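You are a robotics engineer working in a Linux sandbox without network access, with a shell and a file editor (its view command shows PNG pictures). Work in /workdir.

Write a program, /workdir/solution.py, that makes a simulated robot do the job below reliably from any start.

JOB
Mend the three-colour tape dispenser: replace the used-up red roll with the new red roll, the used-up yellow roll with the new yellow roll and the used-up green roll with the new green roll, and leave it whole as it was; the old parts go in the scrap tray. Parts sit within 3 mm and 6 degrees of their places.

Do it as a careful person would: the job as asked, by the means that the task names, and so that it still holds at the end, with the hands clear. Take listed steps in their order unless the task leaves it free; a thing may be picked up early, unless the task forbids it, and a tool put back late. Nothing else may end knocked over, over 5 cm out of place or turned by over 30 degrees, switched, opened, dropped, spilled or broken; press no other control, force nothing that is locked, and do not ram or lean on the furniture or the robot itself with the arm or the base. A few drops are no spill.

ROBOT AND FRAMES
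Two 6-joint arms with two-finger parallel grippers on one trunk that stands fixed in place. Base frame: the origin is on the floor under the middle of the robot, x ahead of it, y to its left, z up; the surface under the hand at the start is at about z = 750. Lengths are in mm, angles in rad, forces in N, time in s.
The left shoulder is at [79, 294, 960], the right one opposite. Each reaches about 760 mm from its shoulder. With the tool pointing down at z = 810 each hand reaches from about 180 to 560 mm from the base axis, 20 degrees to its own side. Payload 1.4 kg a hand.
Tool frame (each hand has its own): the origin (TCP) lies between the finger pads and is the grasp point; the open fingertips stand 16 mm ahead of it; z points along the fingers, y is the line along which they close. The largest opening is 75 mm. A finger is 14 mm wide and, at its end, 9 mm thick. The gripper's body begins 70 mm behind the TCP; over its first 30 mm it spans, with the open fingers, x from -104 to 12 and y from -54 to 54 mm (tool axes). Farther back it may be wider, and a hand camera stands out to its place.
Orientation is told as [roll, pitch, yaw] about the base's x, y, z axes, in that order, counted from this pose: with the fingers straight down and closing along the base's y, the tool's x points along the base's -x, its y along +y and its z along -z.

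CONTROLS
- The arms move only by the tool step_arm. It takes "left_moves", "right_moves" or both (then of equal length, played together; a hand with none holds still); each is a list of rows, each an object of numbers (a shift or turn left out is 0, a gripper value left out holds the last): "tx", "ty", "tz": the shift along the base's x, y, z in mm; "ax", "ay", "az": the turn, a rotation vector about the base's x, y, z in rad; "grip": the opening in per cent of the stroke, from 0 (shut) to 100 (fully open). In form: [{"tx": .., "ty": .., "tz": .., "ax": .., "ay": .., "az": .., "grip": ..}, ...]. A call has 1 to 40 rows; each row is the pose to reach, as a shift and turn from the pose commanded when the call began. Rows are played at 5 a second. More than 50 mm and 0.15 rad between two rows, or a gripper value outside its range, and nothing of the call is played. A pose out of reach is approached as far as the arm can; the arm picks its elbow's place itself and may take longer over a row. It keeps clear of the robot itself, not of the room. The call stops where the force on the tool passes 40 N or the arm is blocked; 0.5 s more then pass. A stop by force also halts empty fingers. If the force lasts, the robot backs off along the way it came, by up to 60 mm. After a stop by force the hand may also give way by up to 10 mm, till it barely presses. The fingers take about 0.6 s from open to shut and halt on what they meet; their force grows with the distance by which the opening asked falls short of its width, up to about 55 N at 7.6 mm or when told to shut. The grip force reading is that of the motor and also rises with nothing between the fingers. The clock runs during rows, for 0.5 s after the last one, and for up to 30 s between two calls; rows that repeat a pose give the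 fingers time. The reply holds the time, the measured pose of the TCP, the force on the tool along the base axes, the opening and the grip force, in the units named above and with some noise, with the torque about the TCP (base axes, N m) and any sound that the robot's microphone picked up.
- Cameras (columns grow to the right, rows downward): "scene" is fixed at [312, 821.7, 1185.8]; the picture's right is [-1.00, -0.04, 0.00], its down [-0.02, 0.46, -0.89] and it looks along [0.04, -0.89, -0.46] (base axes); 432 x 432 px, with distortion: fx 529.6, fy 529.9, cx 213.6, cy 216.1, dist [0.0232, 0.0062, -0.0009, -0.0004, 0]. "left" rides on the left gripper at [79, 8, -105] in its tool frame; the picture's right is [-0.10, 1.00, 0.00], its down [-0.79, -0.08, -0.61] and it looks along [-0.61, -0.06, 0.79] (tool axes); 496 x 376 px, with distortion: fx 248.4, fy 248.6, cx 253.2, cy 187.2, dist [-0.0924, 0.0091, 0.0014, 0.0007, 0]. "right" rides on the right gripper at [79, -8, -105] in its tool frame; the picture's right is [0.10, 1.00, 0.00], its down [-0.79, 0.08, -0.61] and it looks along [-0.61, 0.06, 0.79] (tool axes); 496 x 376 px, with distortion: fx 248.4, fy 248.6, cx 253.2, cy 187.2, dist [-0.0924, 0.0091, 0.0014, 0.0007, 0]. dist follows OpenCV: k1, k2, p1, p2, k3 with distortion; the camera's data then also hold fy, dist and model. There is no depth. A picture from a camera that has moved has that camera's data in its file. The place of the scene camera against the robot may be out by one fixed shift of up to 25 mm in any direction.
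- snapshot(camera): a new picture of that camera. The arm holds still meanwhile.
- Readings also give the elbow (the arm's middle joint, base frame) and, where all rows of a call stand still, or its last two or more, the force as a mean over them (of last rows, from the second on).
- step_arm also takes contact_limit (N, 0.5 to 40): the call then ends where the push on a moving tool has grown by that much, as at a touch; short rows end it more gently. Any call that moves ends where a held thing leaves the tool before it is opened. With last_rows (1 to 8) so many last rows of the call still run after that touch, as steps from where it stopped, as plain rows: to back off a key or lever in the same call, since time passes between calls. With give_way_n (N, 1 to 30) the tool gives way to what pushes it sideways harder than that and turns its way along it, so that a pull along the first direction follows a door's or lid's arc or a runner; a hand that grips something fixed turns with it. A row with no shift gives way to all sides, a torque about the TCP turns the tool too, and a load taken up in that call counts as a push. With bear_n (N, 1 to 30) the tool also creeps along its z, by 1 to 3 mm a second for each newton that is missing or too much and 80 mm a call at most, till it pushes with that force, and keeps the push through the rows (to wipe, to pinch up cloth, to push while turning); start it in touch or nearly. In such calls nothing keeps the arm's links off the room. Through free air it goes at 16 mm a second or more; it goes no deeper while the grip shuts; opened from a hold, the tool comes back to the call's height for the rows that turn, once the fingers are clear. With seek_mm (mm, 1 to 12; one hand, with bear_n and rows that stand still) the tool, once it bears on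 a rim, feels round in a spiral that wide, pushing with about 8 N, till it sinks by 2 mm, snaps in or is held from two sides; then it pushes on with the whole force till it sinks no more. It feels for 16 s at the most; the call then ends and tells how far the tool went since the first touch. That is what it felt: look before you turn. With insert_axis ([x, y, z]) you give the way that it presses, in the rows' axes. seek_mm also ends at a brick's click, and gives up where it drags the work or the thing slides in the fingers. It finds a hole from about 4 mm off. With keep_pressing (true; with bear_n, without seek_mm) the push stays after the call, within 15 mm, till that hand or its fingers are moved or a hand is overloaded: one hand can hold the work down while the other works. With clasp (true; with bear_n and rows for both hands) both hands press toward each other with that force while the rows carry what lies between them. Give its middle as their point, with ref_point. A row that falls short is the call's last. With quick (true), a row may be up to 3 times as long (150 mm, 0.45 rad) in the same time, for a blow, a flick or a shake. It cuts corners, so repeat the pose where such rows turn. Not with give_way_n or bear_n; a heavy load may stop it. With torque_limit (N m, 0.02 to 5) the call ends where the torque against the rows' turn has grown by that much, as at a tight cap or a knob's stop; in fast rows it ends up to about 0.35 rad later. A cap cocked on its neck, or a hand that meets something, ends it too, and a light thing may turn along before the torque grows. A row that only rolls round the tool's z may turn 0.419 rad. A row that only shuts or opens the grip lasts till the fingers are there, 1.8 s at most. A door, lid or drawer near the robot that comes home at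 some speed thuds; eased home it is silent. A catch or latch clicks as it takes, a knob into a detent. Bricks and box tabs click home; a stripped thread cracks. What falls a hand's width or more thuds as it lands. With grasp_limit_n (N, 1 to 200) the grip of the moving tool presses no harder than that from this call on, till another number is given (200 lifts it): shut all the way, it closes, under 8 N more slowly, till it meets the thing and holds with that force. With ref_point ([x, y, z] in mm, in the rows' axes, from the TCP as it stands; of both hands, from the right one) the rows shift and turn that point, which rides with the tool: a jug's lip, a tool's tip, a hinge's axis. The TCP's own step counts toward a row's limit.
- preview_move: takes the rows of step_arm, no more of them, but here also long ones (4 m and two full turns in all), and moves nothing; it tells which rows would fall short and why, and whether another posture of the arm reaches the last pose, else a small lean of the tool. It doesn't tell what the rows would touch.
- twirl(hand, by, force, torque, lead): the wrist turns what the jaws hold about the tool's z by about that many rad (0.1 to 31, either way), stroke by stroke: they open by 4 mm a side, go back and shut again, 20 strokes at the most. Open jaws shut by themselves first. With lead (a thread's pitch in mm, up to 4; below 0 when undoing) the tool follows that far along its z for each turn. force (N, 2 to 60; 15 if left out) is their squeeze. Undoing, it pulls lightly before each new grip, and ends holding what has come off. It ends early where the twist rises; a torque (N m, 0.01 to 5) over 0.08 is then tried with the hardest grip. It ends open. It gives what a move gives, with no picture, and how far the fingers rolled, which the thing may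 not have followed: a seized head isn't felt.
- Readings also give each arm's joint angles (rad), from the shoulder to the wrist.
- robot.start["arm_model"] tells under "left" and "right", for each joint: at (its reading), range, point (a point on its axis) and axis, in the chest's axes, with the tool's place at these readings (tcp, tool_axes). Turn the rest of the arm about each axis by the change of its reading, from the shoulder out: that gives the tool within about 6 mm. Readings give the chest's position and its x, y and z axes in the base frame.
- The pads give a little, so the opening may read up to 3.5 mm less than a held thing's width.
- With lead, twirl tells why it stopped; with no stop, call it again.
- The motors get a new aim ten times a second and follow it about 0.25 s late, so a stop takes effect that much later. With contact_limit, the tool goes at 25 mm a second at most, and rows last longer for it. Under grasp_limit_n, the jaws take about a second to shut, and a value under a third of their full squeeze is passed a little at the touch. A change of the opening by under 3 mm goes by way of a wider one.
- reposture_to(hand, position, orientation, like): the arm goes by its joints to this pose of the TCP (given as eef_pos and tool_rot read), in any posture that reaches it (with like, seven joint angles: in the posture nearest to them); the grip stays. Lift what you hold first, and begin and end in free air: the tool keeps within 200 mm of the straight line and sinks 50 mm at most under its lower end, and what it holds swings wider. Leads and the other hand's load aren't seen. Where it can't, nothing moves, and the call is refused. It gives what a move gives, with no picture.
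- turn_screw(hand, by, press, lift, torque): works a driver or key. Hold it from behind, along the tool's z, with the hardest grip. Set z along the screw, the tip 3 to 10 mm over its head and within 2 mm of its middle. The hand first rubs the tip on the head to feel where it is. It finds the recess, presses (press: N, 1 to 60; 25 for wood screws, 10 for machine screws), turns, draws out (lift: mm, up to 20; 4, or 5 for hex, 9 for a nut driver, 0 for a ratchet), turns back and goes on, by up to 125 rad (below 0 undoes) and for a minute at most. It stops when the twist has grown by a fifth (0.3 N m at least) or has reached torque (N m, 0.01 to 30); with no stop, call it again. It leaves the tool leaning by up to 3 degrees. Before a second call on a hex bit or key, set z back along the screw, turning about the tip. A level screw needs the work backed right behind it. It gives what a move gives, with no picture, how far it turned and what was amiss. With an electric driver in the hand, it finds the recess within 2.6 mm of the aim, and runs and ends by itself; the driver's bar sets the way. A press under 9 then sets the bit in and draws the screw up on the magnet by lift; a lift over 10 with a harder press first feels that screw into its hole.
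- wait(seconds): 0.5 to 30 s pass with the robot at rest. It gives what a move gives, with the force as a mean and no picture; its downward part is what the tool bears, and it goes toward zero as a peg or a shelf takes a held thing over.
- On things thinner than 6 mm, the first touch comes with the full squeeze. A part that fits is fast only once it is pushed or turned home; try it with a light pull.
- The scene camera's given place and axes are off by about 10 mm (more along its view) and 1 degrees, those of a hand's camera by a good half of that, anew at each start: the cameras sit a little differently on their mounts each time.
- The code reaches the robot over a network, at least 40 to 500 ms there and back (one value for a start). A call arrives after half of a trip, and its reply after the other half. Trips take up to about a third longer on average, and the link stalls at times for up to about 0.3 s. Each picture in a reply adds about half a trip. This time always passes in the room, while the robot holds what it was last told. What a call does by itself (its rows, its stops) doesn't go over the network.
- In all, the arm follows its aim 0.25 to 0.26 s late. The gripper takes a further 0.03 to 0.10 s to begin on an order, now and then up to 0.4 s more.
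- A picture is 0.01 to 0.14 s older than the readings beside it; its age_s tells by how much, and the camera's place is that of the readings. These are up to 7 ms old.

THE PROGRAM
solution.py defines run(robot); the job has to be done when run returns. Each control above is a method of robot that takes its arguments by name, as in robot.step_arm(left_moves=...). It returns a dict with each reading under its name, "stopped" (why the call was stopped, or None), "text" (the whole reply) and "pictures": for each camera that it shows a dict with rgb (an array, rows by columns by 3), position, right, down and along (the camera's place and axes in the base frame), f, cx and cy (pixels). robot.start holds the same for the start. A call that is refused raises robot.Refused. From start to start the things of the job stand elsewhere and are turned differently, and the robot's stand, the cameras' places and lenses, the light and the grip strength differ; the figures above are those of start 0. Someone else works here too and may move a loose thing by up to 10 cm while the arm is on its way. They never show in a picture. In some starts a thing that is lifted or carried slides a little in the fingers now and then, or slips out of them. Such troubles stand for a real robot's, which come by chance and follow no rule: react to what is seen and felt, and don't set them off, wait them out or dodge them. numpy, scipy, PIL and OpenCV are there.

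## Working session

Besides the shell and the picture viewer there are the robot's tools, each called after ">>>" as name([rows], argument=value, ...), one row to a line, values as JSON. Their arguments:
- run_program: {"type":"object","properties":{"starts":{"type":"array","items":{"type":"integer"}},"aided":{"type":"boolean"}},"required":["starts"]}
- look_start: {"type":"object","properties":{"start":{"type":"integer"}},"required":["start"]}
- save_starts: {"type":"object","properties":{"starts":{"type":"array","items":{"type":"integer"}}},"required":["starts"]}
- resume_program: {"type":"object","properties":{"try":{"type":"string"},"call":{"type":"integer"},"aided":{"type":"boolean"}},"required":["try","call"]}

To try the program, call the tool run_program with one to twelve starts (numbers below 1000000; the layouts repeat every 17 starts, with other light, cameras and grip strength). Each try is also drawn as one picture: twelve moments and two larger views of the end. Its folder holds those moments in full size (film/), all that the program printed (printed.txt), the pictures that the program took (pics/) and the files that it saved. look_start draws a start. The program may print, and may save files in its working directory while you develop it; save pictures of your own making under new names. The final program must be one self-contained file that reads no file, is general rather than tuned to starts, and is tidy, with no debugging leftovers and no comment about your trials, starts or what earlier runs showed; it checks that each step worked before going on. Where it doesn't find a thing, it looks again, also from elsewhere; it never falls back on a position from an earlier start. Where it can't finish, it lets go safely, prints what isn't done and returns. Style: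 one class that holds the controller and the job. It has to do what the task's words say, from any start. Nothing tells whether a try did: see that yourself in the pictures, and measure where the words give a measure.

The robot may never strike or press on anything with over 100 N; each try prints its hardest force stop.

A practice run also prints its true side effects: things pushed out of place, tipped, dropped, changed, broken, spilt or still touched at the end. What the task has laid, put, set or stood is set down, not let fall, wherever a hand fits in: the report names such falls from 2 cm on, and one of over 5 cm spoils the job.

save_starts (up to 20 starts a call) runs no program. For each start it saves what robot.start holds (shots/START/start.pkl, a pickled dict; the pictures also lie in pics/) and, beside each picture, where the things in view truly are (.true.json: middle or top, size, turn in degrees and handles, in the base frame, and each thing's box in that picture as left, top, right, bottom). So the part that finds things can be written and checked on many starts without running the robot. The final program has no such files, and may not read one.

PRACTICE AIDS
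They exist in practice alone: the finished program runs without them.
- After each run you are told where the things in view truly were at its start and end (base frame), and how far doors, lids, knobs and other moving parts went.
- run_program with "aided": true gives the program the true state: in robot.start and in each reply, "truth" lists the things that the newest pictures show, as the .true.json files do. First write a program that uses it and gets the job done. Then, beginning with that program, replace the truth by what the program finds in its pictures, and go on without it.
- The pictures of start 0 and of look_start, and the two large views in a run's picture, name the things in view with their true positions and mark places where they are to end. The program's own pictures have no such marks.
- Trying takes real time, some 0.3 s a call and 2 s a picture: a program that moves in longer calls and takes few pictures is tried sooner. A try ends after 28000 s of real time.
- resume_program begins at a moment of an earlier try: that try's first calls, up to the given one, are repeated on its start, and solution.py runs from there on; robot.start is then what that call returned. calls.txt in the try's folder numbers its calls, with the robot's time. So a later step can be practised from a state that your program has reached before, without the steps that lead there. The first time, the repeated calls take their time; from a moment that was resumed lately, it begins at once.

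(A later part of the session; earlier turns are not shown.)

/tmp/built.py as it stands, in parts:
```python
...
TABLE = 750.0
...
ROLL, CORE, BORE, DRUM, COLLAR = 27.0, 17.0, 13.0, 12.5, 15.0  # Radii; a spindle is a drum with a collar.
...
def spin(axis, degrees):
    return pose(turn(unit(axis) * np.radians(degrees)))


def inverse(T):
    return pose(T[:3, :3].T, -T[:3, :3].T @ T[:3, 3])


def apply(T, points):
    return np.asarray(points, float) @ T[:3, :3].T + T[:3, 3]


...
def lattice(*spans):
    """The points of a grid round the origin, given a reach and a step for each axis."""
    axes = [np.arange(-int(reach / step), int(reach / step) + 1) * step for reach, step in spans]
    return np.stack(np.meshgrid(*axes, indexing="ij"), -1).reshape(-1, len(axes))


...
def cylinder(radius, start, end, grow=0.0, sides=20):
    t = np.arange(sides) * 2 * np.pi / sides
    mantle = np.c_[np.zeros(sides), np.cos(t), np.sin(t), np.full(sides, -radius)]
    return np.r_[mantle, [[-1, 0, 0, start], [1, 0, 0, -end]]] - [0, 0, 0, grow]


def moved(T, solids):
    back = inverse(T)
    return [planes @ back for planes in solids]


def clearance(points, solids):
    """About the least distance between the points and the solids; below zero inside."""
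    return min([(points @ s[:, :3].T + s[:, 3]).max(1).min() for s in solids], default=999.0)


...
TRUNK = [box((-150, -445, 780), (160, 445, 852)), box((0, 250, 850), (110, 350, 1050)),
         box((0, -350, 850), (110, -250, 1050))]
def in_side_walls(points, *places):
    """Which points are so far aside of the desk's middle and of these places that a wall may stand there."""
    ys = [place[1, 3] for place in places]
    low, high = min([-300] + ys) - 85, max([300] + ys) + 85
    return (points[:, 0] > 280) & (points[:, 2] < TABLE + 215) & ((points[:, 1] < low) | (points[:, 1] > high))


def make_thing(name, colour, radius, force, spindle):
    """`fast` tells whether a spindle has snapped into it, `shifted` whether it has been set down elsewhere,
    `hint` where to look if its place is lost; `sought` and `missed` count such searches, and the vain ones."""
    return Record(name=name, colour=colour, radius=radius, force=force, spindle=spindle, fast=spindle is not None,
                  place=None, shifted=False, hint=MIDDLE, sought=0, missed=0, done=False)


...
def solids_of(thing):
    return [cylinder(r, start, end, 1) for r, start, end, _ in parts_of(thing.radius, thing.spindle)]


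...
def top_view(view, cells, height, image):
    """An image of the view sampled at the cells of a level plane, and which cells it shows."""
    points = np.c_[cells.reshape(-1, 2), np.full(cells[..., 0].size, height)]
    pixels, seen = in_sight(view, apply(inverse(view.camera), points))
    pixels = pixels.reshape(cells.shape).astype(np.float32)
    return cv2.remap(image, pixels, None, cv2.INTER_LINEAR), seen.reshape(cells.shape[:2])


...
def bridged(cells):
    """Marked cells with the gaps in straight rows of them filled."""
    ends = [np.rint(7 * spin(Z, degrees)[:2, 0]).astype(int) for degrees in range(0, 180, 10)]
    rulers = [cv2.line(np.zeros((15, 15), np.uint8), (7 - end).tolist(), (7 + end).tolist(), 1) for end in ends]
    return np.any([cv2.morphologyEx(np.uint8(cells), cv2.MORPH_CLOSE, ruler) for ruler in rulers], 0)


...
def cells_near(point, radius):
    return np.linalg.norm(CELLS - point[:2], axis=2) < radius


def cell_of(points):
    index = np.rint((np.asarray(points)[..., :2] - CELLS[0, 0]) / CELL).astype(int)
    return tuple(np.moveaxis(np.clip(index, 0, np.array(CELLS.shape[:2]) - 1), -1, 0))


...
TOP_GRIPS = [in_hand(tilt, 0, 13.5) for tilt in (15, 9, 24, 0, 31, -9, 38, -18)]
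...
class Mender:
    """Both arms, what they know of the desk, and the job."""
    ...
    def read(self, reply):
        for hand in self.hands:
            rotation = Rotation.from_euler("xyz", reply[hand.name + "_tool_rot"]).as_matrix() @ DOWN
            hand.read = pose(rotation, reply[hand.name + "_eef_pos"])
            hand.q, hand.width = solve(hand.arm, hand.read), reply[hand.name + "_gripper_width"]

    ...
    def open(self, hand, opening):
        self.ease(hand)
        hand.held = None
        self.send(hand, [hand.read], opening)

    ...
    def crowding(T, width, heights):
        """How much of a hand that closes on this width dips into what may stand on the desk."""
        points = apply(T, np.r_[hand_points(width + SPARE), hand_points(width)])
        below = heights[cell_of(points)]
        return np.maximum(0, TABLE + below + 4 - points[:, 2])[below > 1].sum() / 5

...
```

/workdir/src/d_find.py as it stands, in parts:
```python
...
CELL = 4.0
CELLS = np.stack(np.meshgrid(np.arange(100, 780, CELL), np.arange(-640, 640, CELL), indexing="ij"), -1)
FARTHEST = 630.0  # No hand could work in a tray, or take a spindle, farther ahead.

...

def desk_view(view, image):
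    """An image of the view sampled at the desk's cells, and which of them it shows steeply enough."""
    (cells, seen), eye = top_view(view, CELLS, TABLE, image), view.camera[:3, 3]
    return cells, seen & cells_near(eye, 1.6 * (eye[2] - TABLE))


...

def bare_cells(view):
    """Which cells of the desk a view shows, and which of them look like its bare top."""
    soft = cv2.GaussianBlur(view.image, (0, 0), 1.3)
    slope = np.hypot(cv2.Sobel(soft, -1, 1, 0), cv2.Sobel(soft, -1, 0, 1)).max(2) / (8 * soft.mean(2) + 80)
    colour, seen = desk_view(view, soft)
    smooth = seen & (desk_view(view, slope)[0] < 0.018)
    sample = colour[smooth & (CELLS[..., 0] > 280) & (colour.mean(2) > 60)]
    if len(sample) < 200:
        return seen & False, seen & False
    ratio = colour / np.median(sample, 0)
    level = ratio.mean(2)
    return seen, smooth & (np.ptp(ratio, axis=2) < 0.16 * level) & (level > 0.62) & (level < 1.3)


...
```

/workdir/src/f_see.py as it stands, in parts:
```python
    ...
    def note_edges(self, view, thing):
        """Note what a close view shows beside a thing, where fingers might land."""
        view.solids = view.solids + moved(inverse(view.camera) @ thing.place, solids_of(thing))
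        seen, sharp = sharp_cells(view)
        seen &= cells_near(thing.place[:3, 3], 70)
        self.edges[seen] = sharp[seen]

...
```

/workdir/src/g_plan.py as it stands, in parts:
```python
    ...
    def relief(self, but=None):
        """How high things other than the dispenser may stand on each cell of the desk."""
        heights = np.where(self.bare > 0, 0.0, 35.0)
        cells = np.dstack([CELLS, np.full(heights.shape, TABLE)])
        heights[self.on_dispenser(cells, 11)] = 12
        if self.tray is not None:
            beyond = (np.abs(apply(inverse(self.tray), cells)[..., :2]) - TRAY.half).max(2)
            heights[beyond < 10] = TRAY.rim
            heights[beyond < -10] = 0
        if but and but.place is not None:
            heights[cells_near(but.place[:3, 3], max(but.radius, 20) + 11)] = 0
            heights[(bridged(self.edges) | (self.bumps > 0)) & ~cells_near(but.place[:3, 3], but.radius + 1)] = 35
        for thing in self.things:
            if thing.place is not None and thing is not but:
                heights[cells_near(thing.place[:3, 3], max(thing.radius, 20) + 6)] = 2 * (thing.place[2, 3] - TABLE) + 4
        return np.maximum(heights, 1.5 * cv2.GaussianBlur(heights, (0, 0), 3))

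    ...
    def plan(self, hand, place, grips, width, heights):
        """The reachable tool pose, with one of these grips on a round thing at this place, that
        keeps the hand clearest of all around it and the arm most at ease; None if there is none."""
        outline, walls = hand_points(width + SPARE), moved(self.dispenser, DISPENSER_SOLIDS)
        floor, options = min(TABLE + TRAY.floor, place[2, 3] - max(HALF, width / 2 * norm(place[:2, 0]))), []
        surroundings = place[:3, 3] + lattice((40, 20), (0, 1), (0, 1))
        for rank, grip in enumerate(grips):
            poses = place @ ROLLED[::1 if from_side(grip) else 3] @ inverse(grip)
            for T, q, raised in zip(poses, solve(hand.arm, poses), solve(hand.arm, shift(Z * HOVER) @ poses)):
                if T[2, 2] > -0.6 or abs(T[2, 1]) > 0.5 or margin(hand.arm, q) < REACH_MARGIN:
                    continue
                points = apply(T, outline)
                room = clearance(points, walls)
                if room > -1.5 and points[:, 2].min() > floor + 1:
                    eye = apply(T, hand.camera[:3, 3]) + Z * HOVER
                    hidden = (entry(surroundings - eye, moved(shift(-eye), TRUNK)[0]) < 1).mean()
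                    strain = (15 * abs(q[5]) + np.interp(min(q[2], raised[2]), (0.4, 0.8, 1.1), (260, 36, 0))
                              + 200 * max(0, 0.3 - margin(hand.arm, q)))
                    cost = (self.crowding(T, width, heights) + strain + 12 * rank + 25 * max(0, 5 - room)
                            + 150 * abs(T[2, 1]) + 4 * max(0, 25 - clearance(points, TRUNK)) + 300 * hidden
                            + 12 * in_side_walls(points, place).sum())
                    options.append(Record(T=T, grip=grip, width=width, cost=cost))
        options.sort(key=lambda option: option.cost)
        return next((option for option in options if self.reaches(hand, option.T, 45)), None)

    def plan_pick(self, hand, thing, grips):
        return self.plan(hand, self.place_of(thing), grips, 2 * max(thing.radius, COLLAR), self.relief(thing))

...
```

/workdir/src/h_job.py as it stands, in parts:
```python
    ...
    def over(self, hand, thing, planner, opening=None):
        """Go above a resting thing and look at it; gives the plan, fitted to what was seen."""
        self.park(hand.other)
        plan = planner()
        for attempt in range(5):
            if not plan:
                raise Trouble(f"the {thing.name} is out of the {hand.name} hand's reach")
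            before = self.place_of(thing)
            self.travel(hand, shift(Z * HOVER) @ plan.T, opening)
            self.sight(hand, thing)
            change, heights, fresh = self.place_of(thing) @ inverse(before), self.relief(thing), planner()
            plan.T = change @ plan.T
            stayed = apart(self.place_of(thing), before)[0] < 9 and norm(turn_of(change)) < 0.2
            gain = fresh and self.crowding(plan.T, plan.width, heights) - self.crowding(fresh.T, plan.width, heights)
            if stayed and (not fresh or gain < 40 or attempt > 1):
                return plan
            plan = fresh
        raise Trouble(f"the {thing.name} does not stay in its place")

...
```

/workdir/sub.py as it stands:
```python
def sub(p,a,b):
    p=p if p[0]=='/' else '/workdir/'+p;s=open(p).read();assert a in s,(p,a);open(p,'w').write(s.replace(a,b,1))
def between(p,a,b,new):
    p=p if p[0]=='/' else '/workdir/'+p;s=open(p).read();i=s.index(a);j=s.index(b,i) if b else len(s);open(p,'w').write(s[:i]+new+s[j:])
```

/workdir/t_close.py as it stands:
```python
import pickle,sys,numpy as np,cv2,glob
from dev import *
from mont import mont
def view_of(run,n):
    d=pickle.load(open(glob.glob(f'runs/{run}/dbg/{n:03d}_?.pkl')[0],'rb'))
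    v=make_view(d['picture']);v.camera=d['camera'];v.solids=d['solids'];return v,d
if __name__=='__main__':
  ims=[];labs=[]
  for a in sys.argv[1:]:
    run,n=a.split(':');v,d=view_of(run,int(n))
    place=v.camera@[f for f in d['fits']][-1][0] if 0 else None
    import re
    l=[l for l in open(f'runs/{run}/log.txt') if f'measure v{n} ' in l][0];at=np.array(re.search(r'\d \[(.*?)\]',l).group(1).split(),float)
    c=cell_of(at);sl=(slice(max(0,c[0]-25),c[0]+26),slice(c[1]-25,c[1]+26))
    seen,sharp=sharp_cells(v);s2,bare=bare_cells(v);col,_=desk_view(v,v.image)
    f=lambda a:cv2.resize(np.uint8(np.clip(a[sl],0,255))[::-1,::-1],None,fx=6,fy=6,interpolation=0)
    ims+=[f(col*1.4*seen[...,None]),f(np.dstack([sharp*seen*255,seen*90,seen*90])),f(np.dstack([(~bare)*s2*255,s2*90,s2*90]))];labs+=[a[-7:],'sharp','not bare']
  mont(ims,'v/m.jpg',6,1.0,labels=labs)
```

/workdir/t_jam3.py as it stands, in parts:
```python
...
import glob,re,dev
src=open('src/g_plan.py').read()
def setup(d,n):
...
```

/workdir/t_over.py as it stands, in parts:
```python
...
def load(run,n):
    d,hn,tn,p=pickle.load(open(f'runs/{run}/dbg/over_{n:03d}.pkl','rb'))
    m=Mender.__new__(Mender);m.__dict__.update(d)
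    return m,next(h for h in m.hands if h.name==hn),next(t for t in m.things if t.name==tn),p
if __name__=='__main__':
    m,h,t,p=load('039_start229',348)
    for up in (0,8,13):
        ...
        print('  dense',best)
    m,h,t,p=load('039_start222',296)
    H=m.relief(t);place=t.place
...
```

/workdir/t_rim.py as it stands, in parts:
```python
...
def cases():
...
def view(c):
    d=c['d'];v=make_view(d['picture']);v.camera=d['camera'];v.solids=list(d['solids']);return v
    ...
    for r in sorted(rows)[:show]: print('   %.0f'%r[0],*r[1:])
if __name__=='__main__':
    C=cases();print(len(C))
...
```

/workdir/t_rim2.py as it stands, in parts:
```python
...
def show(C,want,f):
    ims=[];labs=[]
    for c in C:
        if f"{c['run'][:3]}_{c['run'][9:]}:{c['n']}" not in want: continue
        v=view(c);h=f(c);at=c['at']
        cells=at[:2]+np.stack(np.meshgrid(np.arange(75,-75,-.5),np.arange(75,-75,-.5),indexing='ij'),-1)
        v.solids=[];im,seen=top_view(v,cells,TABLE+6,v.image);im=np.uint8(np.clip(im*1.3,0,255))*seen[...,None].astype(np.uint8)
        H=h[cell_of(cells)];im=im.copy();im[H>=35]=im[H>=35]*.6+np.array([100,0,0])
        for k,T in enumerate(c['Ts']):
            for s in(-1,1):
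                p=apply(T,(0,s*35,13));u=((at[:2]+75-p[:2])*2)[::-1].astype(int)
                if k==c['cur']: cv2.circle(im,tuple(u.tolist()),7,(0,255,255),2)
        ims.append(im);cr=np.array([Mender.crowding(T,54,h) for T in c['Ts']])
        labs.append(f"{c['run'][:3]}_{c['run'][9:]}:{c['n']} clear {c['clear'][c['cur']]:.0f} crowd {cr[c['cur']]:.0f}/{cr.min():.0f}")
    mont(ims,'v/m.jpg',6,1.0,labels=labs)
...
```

View /workdir/v/m.jpg

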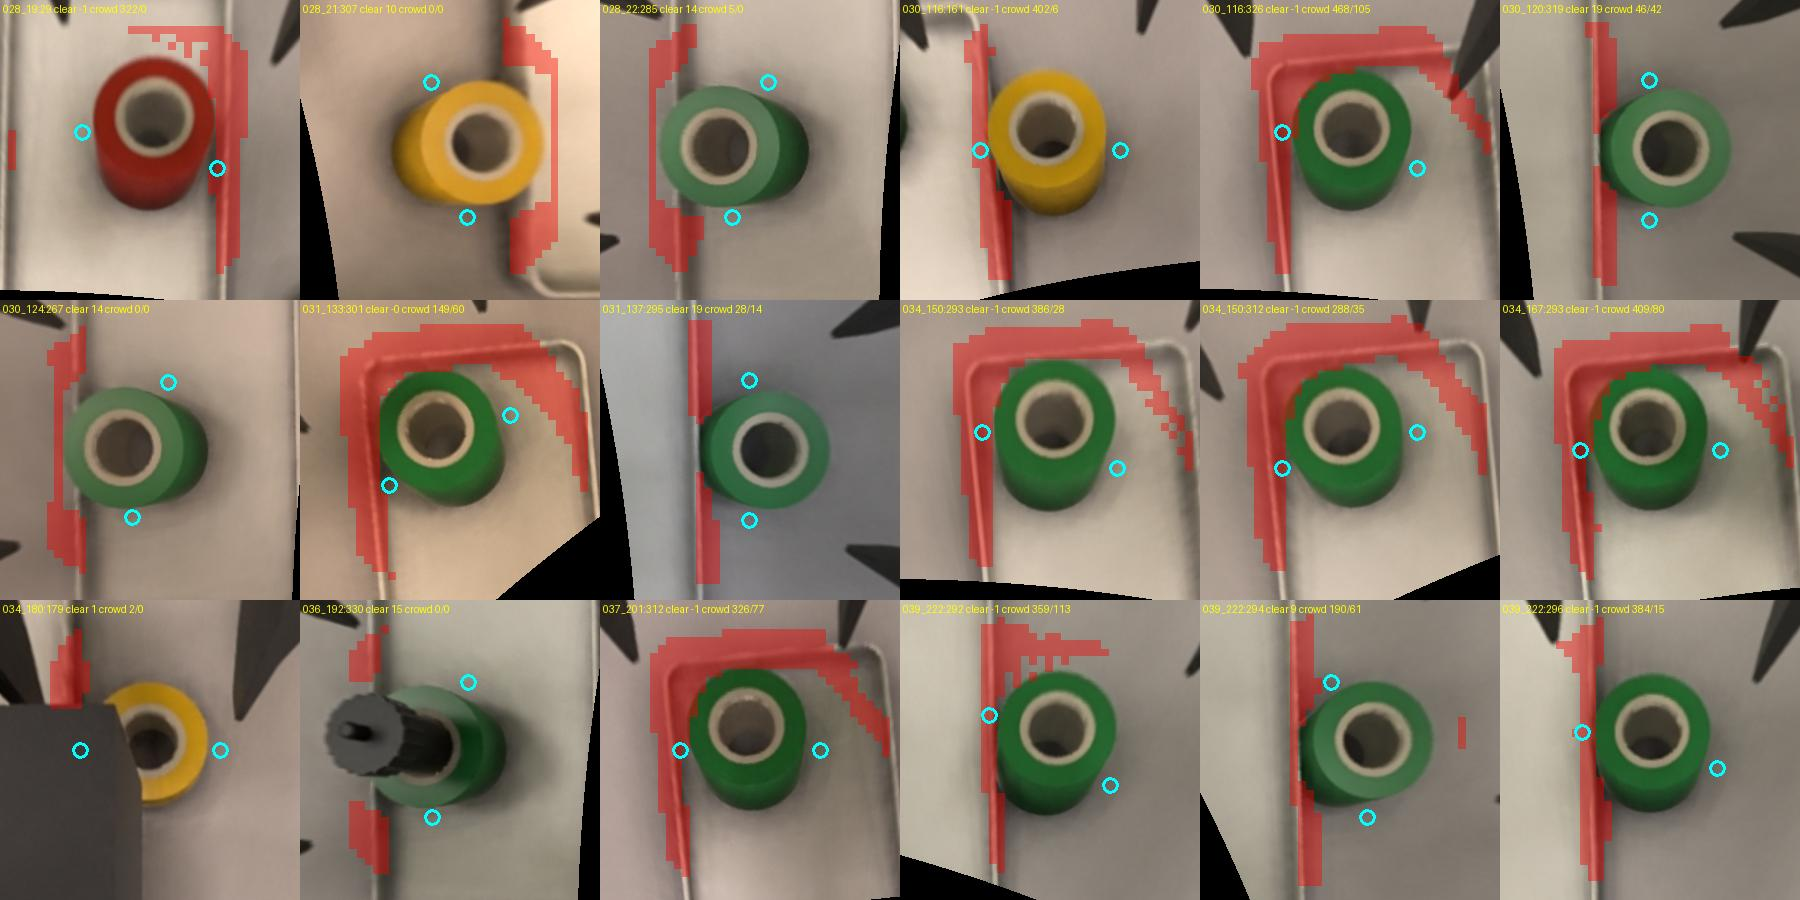

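```bash
cd /workdir && cat > t_rim3.py <<'E'
from t_rim import *
def variant(height=0,clear=28,grow=1,only_hidden=False,ruler=7):
    def f(c):
        v=view(c)
        v.solids=v.solids+moved(inverse(v.camera)@c['place'],[cylinder(ROLL,-HALF,HALF,grow)])
        fine,coarse=(cv2.GaussianBlur(v.image.mean(2),(0,0),s) for s in(1,2))
        sh,seen=top_view(v,CELLS,TABLE+height,cv2.dilate(np.abs(fine-coarse)/(coarse+20),np.ones((5,5))))
        seen=(cv2.erode(np.uint8(seen),np.ones((3,3)))>0)&cells_near(c['at'],70)
        e=seen&(sh>.02);b=bridged(e)
        if only_hidden: b=e|b&~seen
        h=np.zeros(e.shape);h[b&~cells_near(c['at'],clear)]=35
        return np.maximum(h,1.5*cv2.GaussianBlur(h,(0,0),3))
    return f
if __name__=='__main__':
  C=cases()
  def rep(name,f):
    A=[];B=[];E=[]
    for c in C:
        h=f(c);cr=np.array([Mender.crowding(T,54,h) for T in c['Ts']]);good=c['clear']>5;cur=c['cur']
        if not good.any(): continue
        if c['clear'][cur]<.5: A.append(cr[cur]-cr[good].min())
        elif c['clear'][cur]>5 and (c['clear']<.5).any(): B.append(cr[c['clear']<.5].min()-cr[cur])
        E.append(c['clear'][cr<cr.min()+40].min())
    print(name,'bad now:',np.sort(A).round()[:6],'good now:',np.sort(B).round()[:6],'worst within 40:',(np.array(E)<.5).sum(),len(E))
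  for kw in (dict(),dict(height=7),dict(height=7,clear=22),dict(height=7,clear=22,grow=2.5),dict(height=7,clear=22,grow=2.5,only_hidden=True),dict(height=10,clear=22,grow=2.5),dict(height=7,clear=0,grow=2.5),dict(height=7,clear=28,grow=2.5)):
    rep(kw,variant(**kw))
E
python3 t_rim3.py
```

```text
{} bad now: [  2.  88. 147. 166. 185. 186.] good now: [-105. -100.  -98.  -69.  -69.  -65.] worst within 40: 31 175
{'height': 7} bad now: [-106.  -71.  -63.  -61.  -52.  -44.] good now: [-157. -145. -108.  -83.  -76.  -64.] worst within 40: 30 175
{'height': 7, 'clear': 22} bad now: [-98. -90. -75. -71. -63. -32.] good now: [-180. -177. -123. -110.  -73.  -69.] worst within 40: 30 175
{'height': 7, 'clear': 22, 'grow': 2.5} bad now: [ 0. 34. 36. 47. 49. 56.] good now: [-195. -184. -136. -104.  -71.  -66.] worst within 40: 22 175
{'height': 7, 'clear': 22, 'grow': 2.5, 'only_hidden': True} bad now: [  0.  11.  46.  81. 102. 105.] good now: [-192. -154. -108.  -88.  -65.  -52.] worst within 40: 23 175
{'height': 10, 'clear': 22, 'grow': 2.5} bad now: [-88. -77. -51. -46. -38. -37.] good now: [-281. -120.  -77.  -75.  -52.  -43.] worst within 40: 31 175
{'height': 7, 'clear': 0, 'grow': 2.5} bad now: [ 0. 35. 36. 47. 49. 56.] good now: [-195. -184. -136. -104.  -71.  -66.] worst within 40: 22 175
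{'height': 7, 'clear': 28, 'grow': 2.5} bad now: [ 0. 23. 38. 38. 47. 56.] good now: [-180. -161. -123.  -86.  -61.  -56.] worst within 40: 23 175
```

```bash
cd /workdir && python3 - <<'E'
from sub import sub
sub('t_rim3.py',"top_view(v,CELLS,TABLE+height,","top_view(v,v.camera[:2,3]+(CELLS-v.camera[:2,3])/(1-height/(v.camera[2,3]-TABLE)),TABLE,")
E
python3 t_rim3.py
```

```text
{} bad now: [  2.  88. 147. 166. 185. 186.] good now: [-105. -100.  -98.  -69.  -69.  -65.] worst within 40: 31 175
{'height': 7} bad now: [  6.  84.  98. 146. 147. 149.] good now: [-157. -124.  -83.  -77.  -76.  -64.] worst within 40: 17 175
{'height': 7, 'clear': 22} bad now: [  6.  84.  99. 147. 147. 149.] good now: [-180. -158. -105. -101.  -87.  -64.] worst within 40: 16 175
{'height': 7, 'clear': 22, 'grow': 2.5} bad now: [  0.  56.  81. 119. 143. 167.] good now: [-140. -136.  -86.  -53.  -52.  -40.] worst within 40: 21 175
{'height': 7, 'clear': 22, 'grow': 2.5, 'only_hidden': True} bad now: [  0.  46.  81. 105. 143. 164.] good now: [-110. -109.  -75.  -52.  -28.  -17.] worst within 40: 21 175
{'height': 10, 'clear': 22, 'grow': 2.5} bad now: [  0.  53.  92. 117. 136. 138.] good now: [-91. -84. -62. -52. -36. -31.] worst within 40: 18 175
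{'height': 7, 'clear': 0, 'grow': 2.5} bad now: [  0.  56.  81. 119. 143. 167.] good now: [-140. -136.  -86.  -53.  -52.  -40.] worst within 40: 21 175
{'height': 7, 'clear': 28, 'grow': 2.5} bad now: [  0.  56.  81. 119. 143. 167.] good now: [-137. -123.  -91.  -56.  -53.  -53.] worst within 40: 21 175
```

```bash
cd /workdir && cat > t_rim4.py <<'E'
from t_rim import *
RULERS=np.array([apply(spin(Z,d),(r,0,0)+lattice((0,1),(80,4),(0,1))) for d in range(0,360,4) for r in range(22,60,2)])
def signed(c,height=7,grow=1,rad=90):
    v=view(c)
    v.solids=v.solids+moved(inverse(v.camera)@c['place'],[cylinder(ROLL,-HALF,HALF,grow)])
    fine,coarse=(cv2.GaussianBlur(v.image.mean(2),(0,0),s) for s in(1,2))
    sh,seen=top_view(v,v.camera[:2,3]+(CELLS-v.camera[:2,3])/(1-height/(v.camera[2,3]-TABLE)),TABLE,cv2.dilate(np.abs(fine-coarse)/(coarse+20),np.ones((5,5))))
    seen=(cv2.erode(np.uint8(seen),np.ones((3,3)))>0)&cells_near(c['at'],rad)
    return np.where(sh>.02,1,-.3)*seen
def straightened(edges,middle,least=5,keep=True,thick=0):
    marks=cv2.morphologyEx(np.uint8(edges>0),cv2.MORPH_OPEN,np.ones((2,2)),anchor=(0,0))*0 if not keep else np.uint8(cv2.blur(np.float32(edges>0),(3,3))>.5)
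    votes=cv2.GaussianBlur(edges,(0,0),.8);cells=cell_of(RULERS+middle)
    for _ in range(2):
        sums=votes[cells].sum(1);k=sums.argmax()
        if sums[k]>least:
            line=np.zeros_like(marks);line[cells[0][k],cells[1][k]]=1
            marks|=cv2.dilate(line,np.ones((3,3))) if thick else line
            votes[cv2.dilate(line,np.ones((7,7)))>0]=0
    return marks>0
def variant(height=7,grow=1,rad=90,clear=0,**kw):
    def f(c):
        h=35.*(straightened(signed(c,height,grow,rad),c['at'],**kw)&~cells_near(c['at'],clear))
        return np.maximum(h,1.5*cv2.GaussianBlur(h,(0,0),3))
    return f
def rep(name,f,C,show=0):
    A=[];B=[];E=[];R=[]
    for c in C:
        h=f(c);cr=np.array([Mender.crowding(T,54,h) for T in c['Ts']]);good=c['clear']>5;cur=c['cur']
        if not good.any(): continue
        if c['clear'][cur]<.5: A.append(cr[cur]-cr[good].min())
        elif c['clear'][cur]>5 and (c['clear']<.5).any(): B.append(cr[c['clear']<.5].min()-cr[cur])
        E.append(c['clear'][cr<cr.min()+40].min())
        if E[-1]<.5: R.append(f"{c['run'][:3]}_{c['run'][9:]}:{c['n']}")
    print(name,'bad now:',np.sort(A).round()[:6],'good now:',np.sort(B).round()[:6],'worst within 40:',(np.array(E)<.5).sum(),len(E))
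    return R
if __name__=='__main__':
  C=cases()
  for kw in (dict(),dict(thick=1),dict(thick=1,keep=False),dict(thick=1,height=0),dict(thick=1,least=3),dict(thick=1,height=10)):
    R=rep(kw,variant(**kw),C)
  from t_rim2 import show
  R=rep('',variant(thick=1),C);show(C,(R+'034_150:293 034_167:293 039_222:292 039_222:294 039_222:296 028_21:307 036_192:330'.split())[:18],variant(thick=1))
E
python3 t_rim4.py
```

```text
{} bad now: [  0.  90. 103. 130. 136. 139.] good now: [-91. -56. -42. -38. -30. -27.] worst within 40: 20 175
{'thick': 1} bad now: [  0. 130. 151. 194. 218. 234.] good now: [-9. -3. -1. 11. 21. 21.] worst within 40: 5 175
{'thick': 1, 'keep': False} bad now: [  0.   0. 109. 180. 220. 229.] good now: [-7.  4.  9. 12. 43. 45.] worst within 40: 5 175
{'thick': 1, 'height': 0} bad now: [  0.  78. 130. 181. 182. 208.] good now: [-53. -10.  -1.   0.   1.   2.] worst within 40: 15 175
{'thick': 1, 'least': 3} bad now: [-206.  151.  191.  194.  199.  218.] good now: [-9. -3. -1. 11. 17. 21.] worst within 40: 5 175
{'thick': 1, 'height': 10} bad now: [  0. 127. 157. 163. 172. 175.] good now: [-79. -35. -27. -20.  -9.   1.] worst within 40: 4 175
 bad now: [  0. 130. 151. 194. 218. 234.] good now: [-9. -3. -1. 11. 21. 21.] worst within 40: 5 175
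```

View /workdir/v/m.jpg

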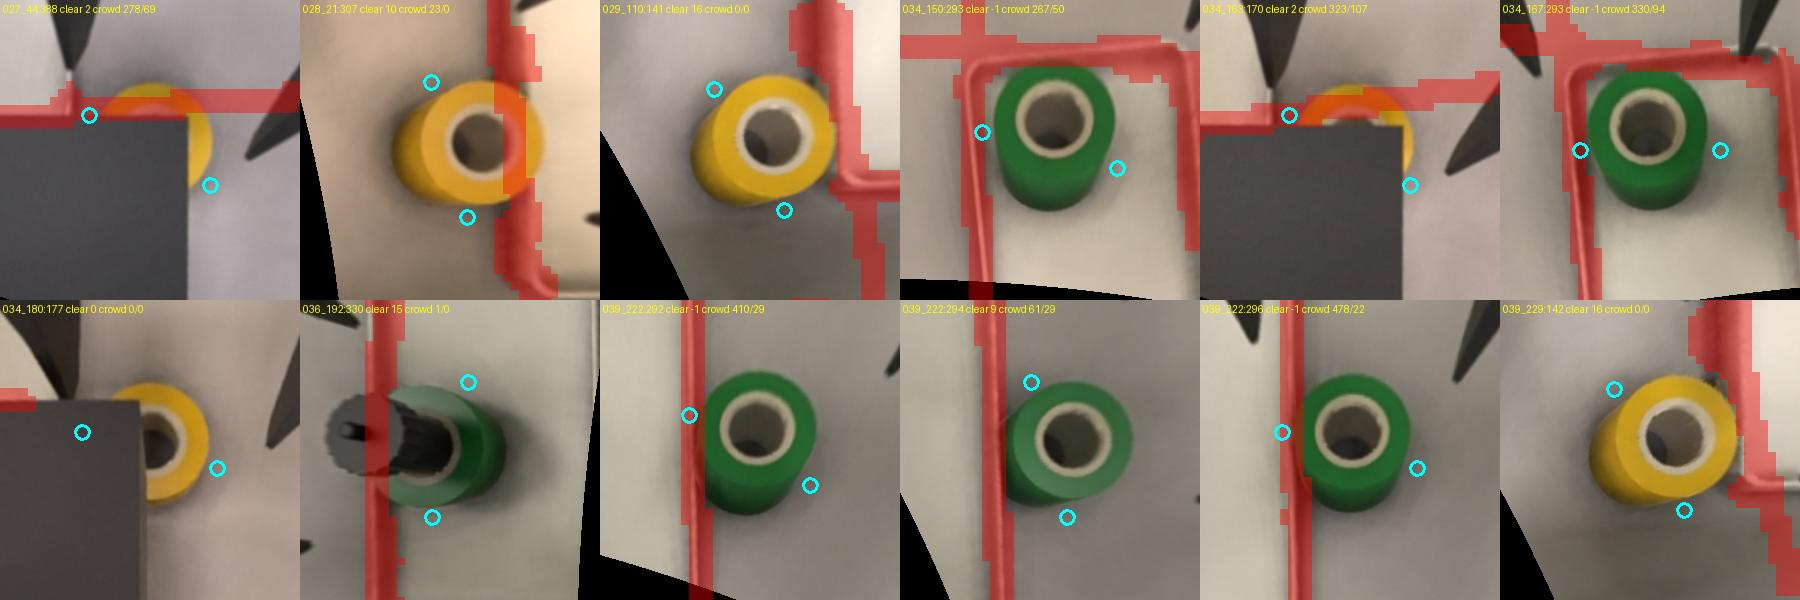

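```bash
cd /workdir && python3 - <<'E'
from sub import sub
s=open('src/d_find.py').read()
a=s.index('def desk_view');b=s.index('def bare_cells')
s=s[:a]+'''def desk_view(view, image, rise=0):
    """An image of the view sampled just above the desk's cells, and which of them it shows steeply enough."""
    foot, height = view.camera[:2, 3], view.camera[2, 3] - TABLE
    cells, seen = top_view(view, foot + (CELLS - foot) * height / (height - rise), TABLE, image)
    return cells, seen & cells_near(foot, 1.6 * height)


def sharp_cells(view):
    """Which cells of the desk a view shows, and on which it shows an edge that is no soft shadow."""
    fine, coarse = (cv2.GaussianBlur(view.image.mean(2), (0, 0), sigma) for sigma in (1, 2))
    sharpness, seen = desk_view(view, cv2.dilate(np.abs(fine - coarse) / (coarse + 20), np.ones((5, 5))), 7)
    return cv2.erode(np.uint8(seen), np.ones((3, 3))) > 0, sharpness > 0.02


def mended_edges(edges, middle):
    """The cells with edges, less stray ones; the two longest straight edges near a point are made whole."""
    marks, votes = cv2.blur(np.float32(edges > 0), (3, 3)) > 0.5, cv2.GaussianBlur(edges, (0, 0), 0.8)
    rows, columns = cell_of(RULERS + middle[:2])
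    for _ in range(2):
        sums, line = votes[rows, columns].sum(1), np.zeros(marks.shape)
        line[rows[sums.argmax()], columns[sums.argmax()]] = sums.max() > 5
        marks |= cv2.dilate(line, np.ones((3, 3))) > 0
        votes[cv2.dilate(line, np.ones((7, 7))) > 0] = 0
    return marks


'''+s[b:]
s=s.replace('''FARTHEST = 630.0''','''RULERS = np.array([(lattice((0, 1), (80, CELL)) + (offset, 0)) @ spin(Z, degrees)[:2, :2]
                   for degrees in range(0, 360, 4) for offset in range(14, 60, 2)])
FARTHEST = 630.0''')
open('src/d_find.py','w').write(s)
sub('src/f_see.py','''        view.solids = view.solids + moved(inverse(view.camera) @ thing.place, solids_of(thing))
        seen, sharp = sharp_cells(view)
        seen &= cells_near(thing.place[:3, 3], 70)
        self.edges[seen] = sharp[seen]''','''        hiding = moved(thing.place, solids_of(thing)) + [TRUNK[0] - (0, 0, 0, 4)]
        view.solids = view.solids + moved(inverse(view.camera), hiding)
        seen, sharp = sharp_cells(view)
        seen &= cells_near(thing.place[:3, 3], 90)
        self.edges[seen] = np.where(sharp[seen], 1, -0.3)''')
sub('src/g_plan.py','''        heights = np.where(self.bare > 0, 0.0, 35.0)
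        cells = np.dstack([CELLS, np.full(heights.shape, TABLE)])
''','''        heights, marked = np.where(self.bare > 0, 0.0, 35.0), False
        cells = np.dstack([CELLS, np.full(heights.shape, TABLE)])
        if but and but.place is not None:
            # Seen from afar, a thing hides the desk round it; there the close views count.
            middle, radius = but.place[:3, 3], max(but.radius, 20)
            heights *= np.select([cells_near(middle, radius + 11), cells_near(middle, radius + 27)], [0, 0.3], 1)
            marked = mended_edges(self.edges, middle) | (self.bumps > 0)
''')
sub('src/g_plan.py','''        if but and but.place is not None:
            heights[cells_near(but.place[:3, 3], max(but.radius, 20) + 11)] = 0
            heights[(bridged(self.edges) | (self.bumps > 0)) & ~cells_near(but.place[:3, 3], but.radius + 1)] = 35
''','''        heights[marked] = 35
''')
sub('src/g_plan.py','''                    cost = (self.crowding(T, width, heights) + strain + 12 * rank + 25 * max(0, 5 - room)
                            + 150 * abs(T[2, 1]) + 4 * max(0, 25 - clearance(points, TRUNK)) + 300 * hidden
                            + 12 * in_side_walls(points, place).sum())''','''                    tight = (np.interp(room, (-2, 5, 14), (275, 100, 0)) + 4 * max(0, 25 - clearance(points, TRUNK))
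                             + 12 * in_side_walls(points, place).sum() + self.crowding(T, width, heights))
                    cost = tight + strain + 12 * rank + 150 * abs(T[2, 1]) + 300 * hidden''')
sub('src/h_job.py','''        for attempt in range(5):
            if not plan:''','''        for worth_turning in (40, 60, 150, 300, np.inf):
            if not plan:''')
sub('src/h_job.py',"if stayed and (not fresh or gain < 40 or attempt > 1):","if stayed and (not fresh or gain < worth_turning):")
E
grep -n "bridged" src/*.py dev.py; awk 'length>120{print FILENAME": "FNR}' src/*.py
cat > t_rim5.py <<'E'
from t_rim4 import *
def new(c):
    m=Mender.__new__(Mender);m.edges=np.zeros(CELLS.shape[:2]);t=make_thing('r',c['colour'],ROLL,1,None);t.place=c['place']
    m.note_edges(view(c),t);h=35.*mended_edges(m.edges,c['at']);return np.maximum(h,1.5*cv2.GaussianBlur(h,(0,0),3))
print(rep('new',new,cases()))
from t_over import load
from t_close import view_of
import time
m,h,t,p=load('039_start222',296);m.edges[:]=0
def best():
    t0=time.process_time();p=m.plan_pick(h,t,TOP_GRIPS);H=m.relief(t);print(np.round(p.T[:3,1]*100),'cost %.0f crowd %.0f'%(p.cost,m.crowding(p.T,54,H)),'%.2f s'%(time.process_time()-t0))
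best()
for n in(292,294,296):
    m.note_edges(view_of('039_start222',n)[0],t);best()
m,h,t,p=load('039_start229',348);m.edges[:]=0;p=m.plan_pick(h,t,TOP_GRIPS);print(p.room,p.cost,p.T[:3,1]*100)
E
python3 t_rim5.py
```

```text
new bad now: [  0.  24. 151. 194. 218. 234.] good now: [-9. -3. -1. 11. 21. 21.] worst within 40: 8 175
['025_27:75', '027_44:388', '029_110:141', '034_163:168', '034_163:170', '034_180:177', '037_197:199', '039_229:142']
[20. 98. -1.] cost 19 crowd 15 0.31 s
[100.   6.  -1.] cost 94 crowd 75 0.38 s
[100.   6.  -1.] cost 95 crowd 76 0.35 s
[100.   6.  -1.] cost 94 crowd 75 0.40 s
22.076026870603272 23.233857025346943 [86.6 50.   1. ]
```

```bash
cd /workdir && ls && cat solution.py && wc -l src/*.py && ls drops.* 2>/dev/null; ls runs | tail -8; ls old
```

```text
C
G
H
L
S
S2
V
__pycache__
base.py
dev.py
drops.off
fit0.py
fit1.pkl
fit1.py
fit2.py
fit3.py
fit4.py
fit5.pkl
fit5.py
lg.py
lk.py
mock.py
mont.py
old
pics
reach.py
runs
shots
show_truth.py
solution.py
src
start0
sub.py
t_34.py
t_a.py
t_bay.py
t_bias.py
t_black.py
t_black2.py
t_body.py
t_close.py
t_cost.py
t_creep.py
t_edge.py
t_edge2.py
t_find.py
t_geo.py
t_guard.py
t_guard2.py
t_guard3.py
t_hand.py
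t_heel.py
t_held.py
t_held2.py
t_ho.py
t_ho2.py
t_ho3.py
t_ho4.py
t_how.py
t_how2.py
t_insp.py
t_jam.py
t_jam2.py
t_jam3.py
t_jam4.py
t_lag.py
t_loose.py
t_loose2.py
t_meet.py
t_moved.py
t_nose.py
t_nose2.py
t_over.py
t_paint.py
t_paint2.py
t_paint3.py
t_paint4.py
t_pairs.py
t_pairs2.py
t_pairs3.py
t_picks.py
t_plan.py
t_pm.py
t_rim.py
t_rim2.py
t_rim3.py
t_rim4.py
t_rim5.py
t_ro.py
t_roles.py
t_room.py
t_room2.py
t_seatg.py
t_sp.py
t_sp2.py
t_spot.py
t_swing.py
t_top.py
t_tr.py
t_track.py
t_tray.py
v
vis.py
x_body.py
x_body2.py
x_drop.py
x_lag.py
zoom.py
import sys; sys.path.insert(0,'/workdir')
from dev import run
   222 src/a_geometry.py
   145 src/b_vision.py
   228 src/c_models.py
   200 src/d_find.py
   254 src/e_robot.py
   335 src/f_see.py
   227 src/g_plan.py
   376 src/h_job.py
  1987 total
drops.off
038_start229
038_start230
038_start231
038_start232
039_start222
039_start227
039_start229
039_start230
dev_A.py
g_job_A.py
solution_033.py
solution_038.py
src_024
src_025
src_027
src_029
src_031
src_033
src_037
src_038
src_A
```

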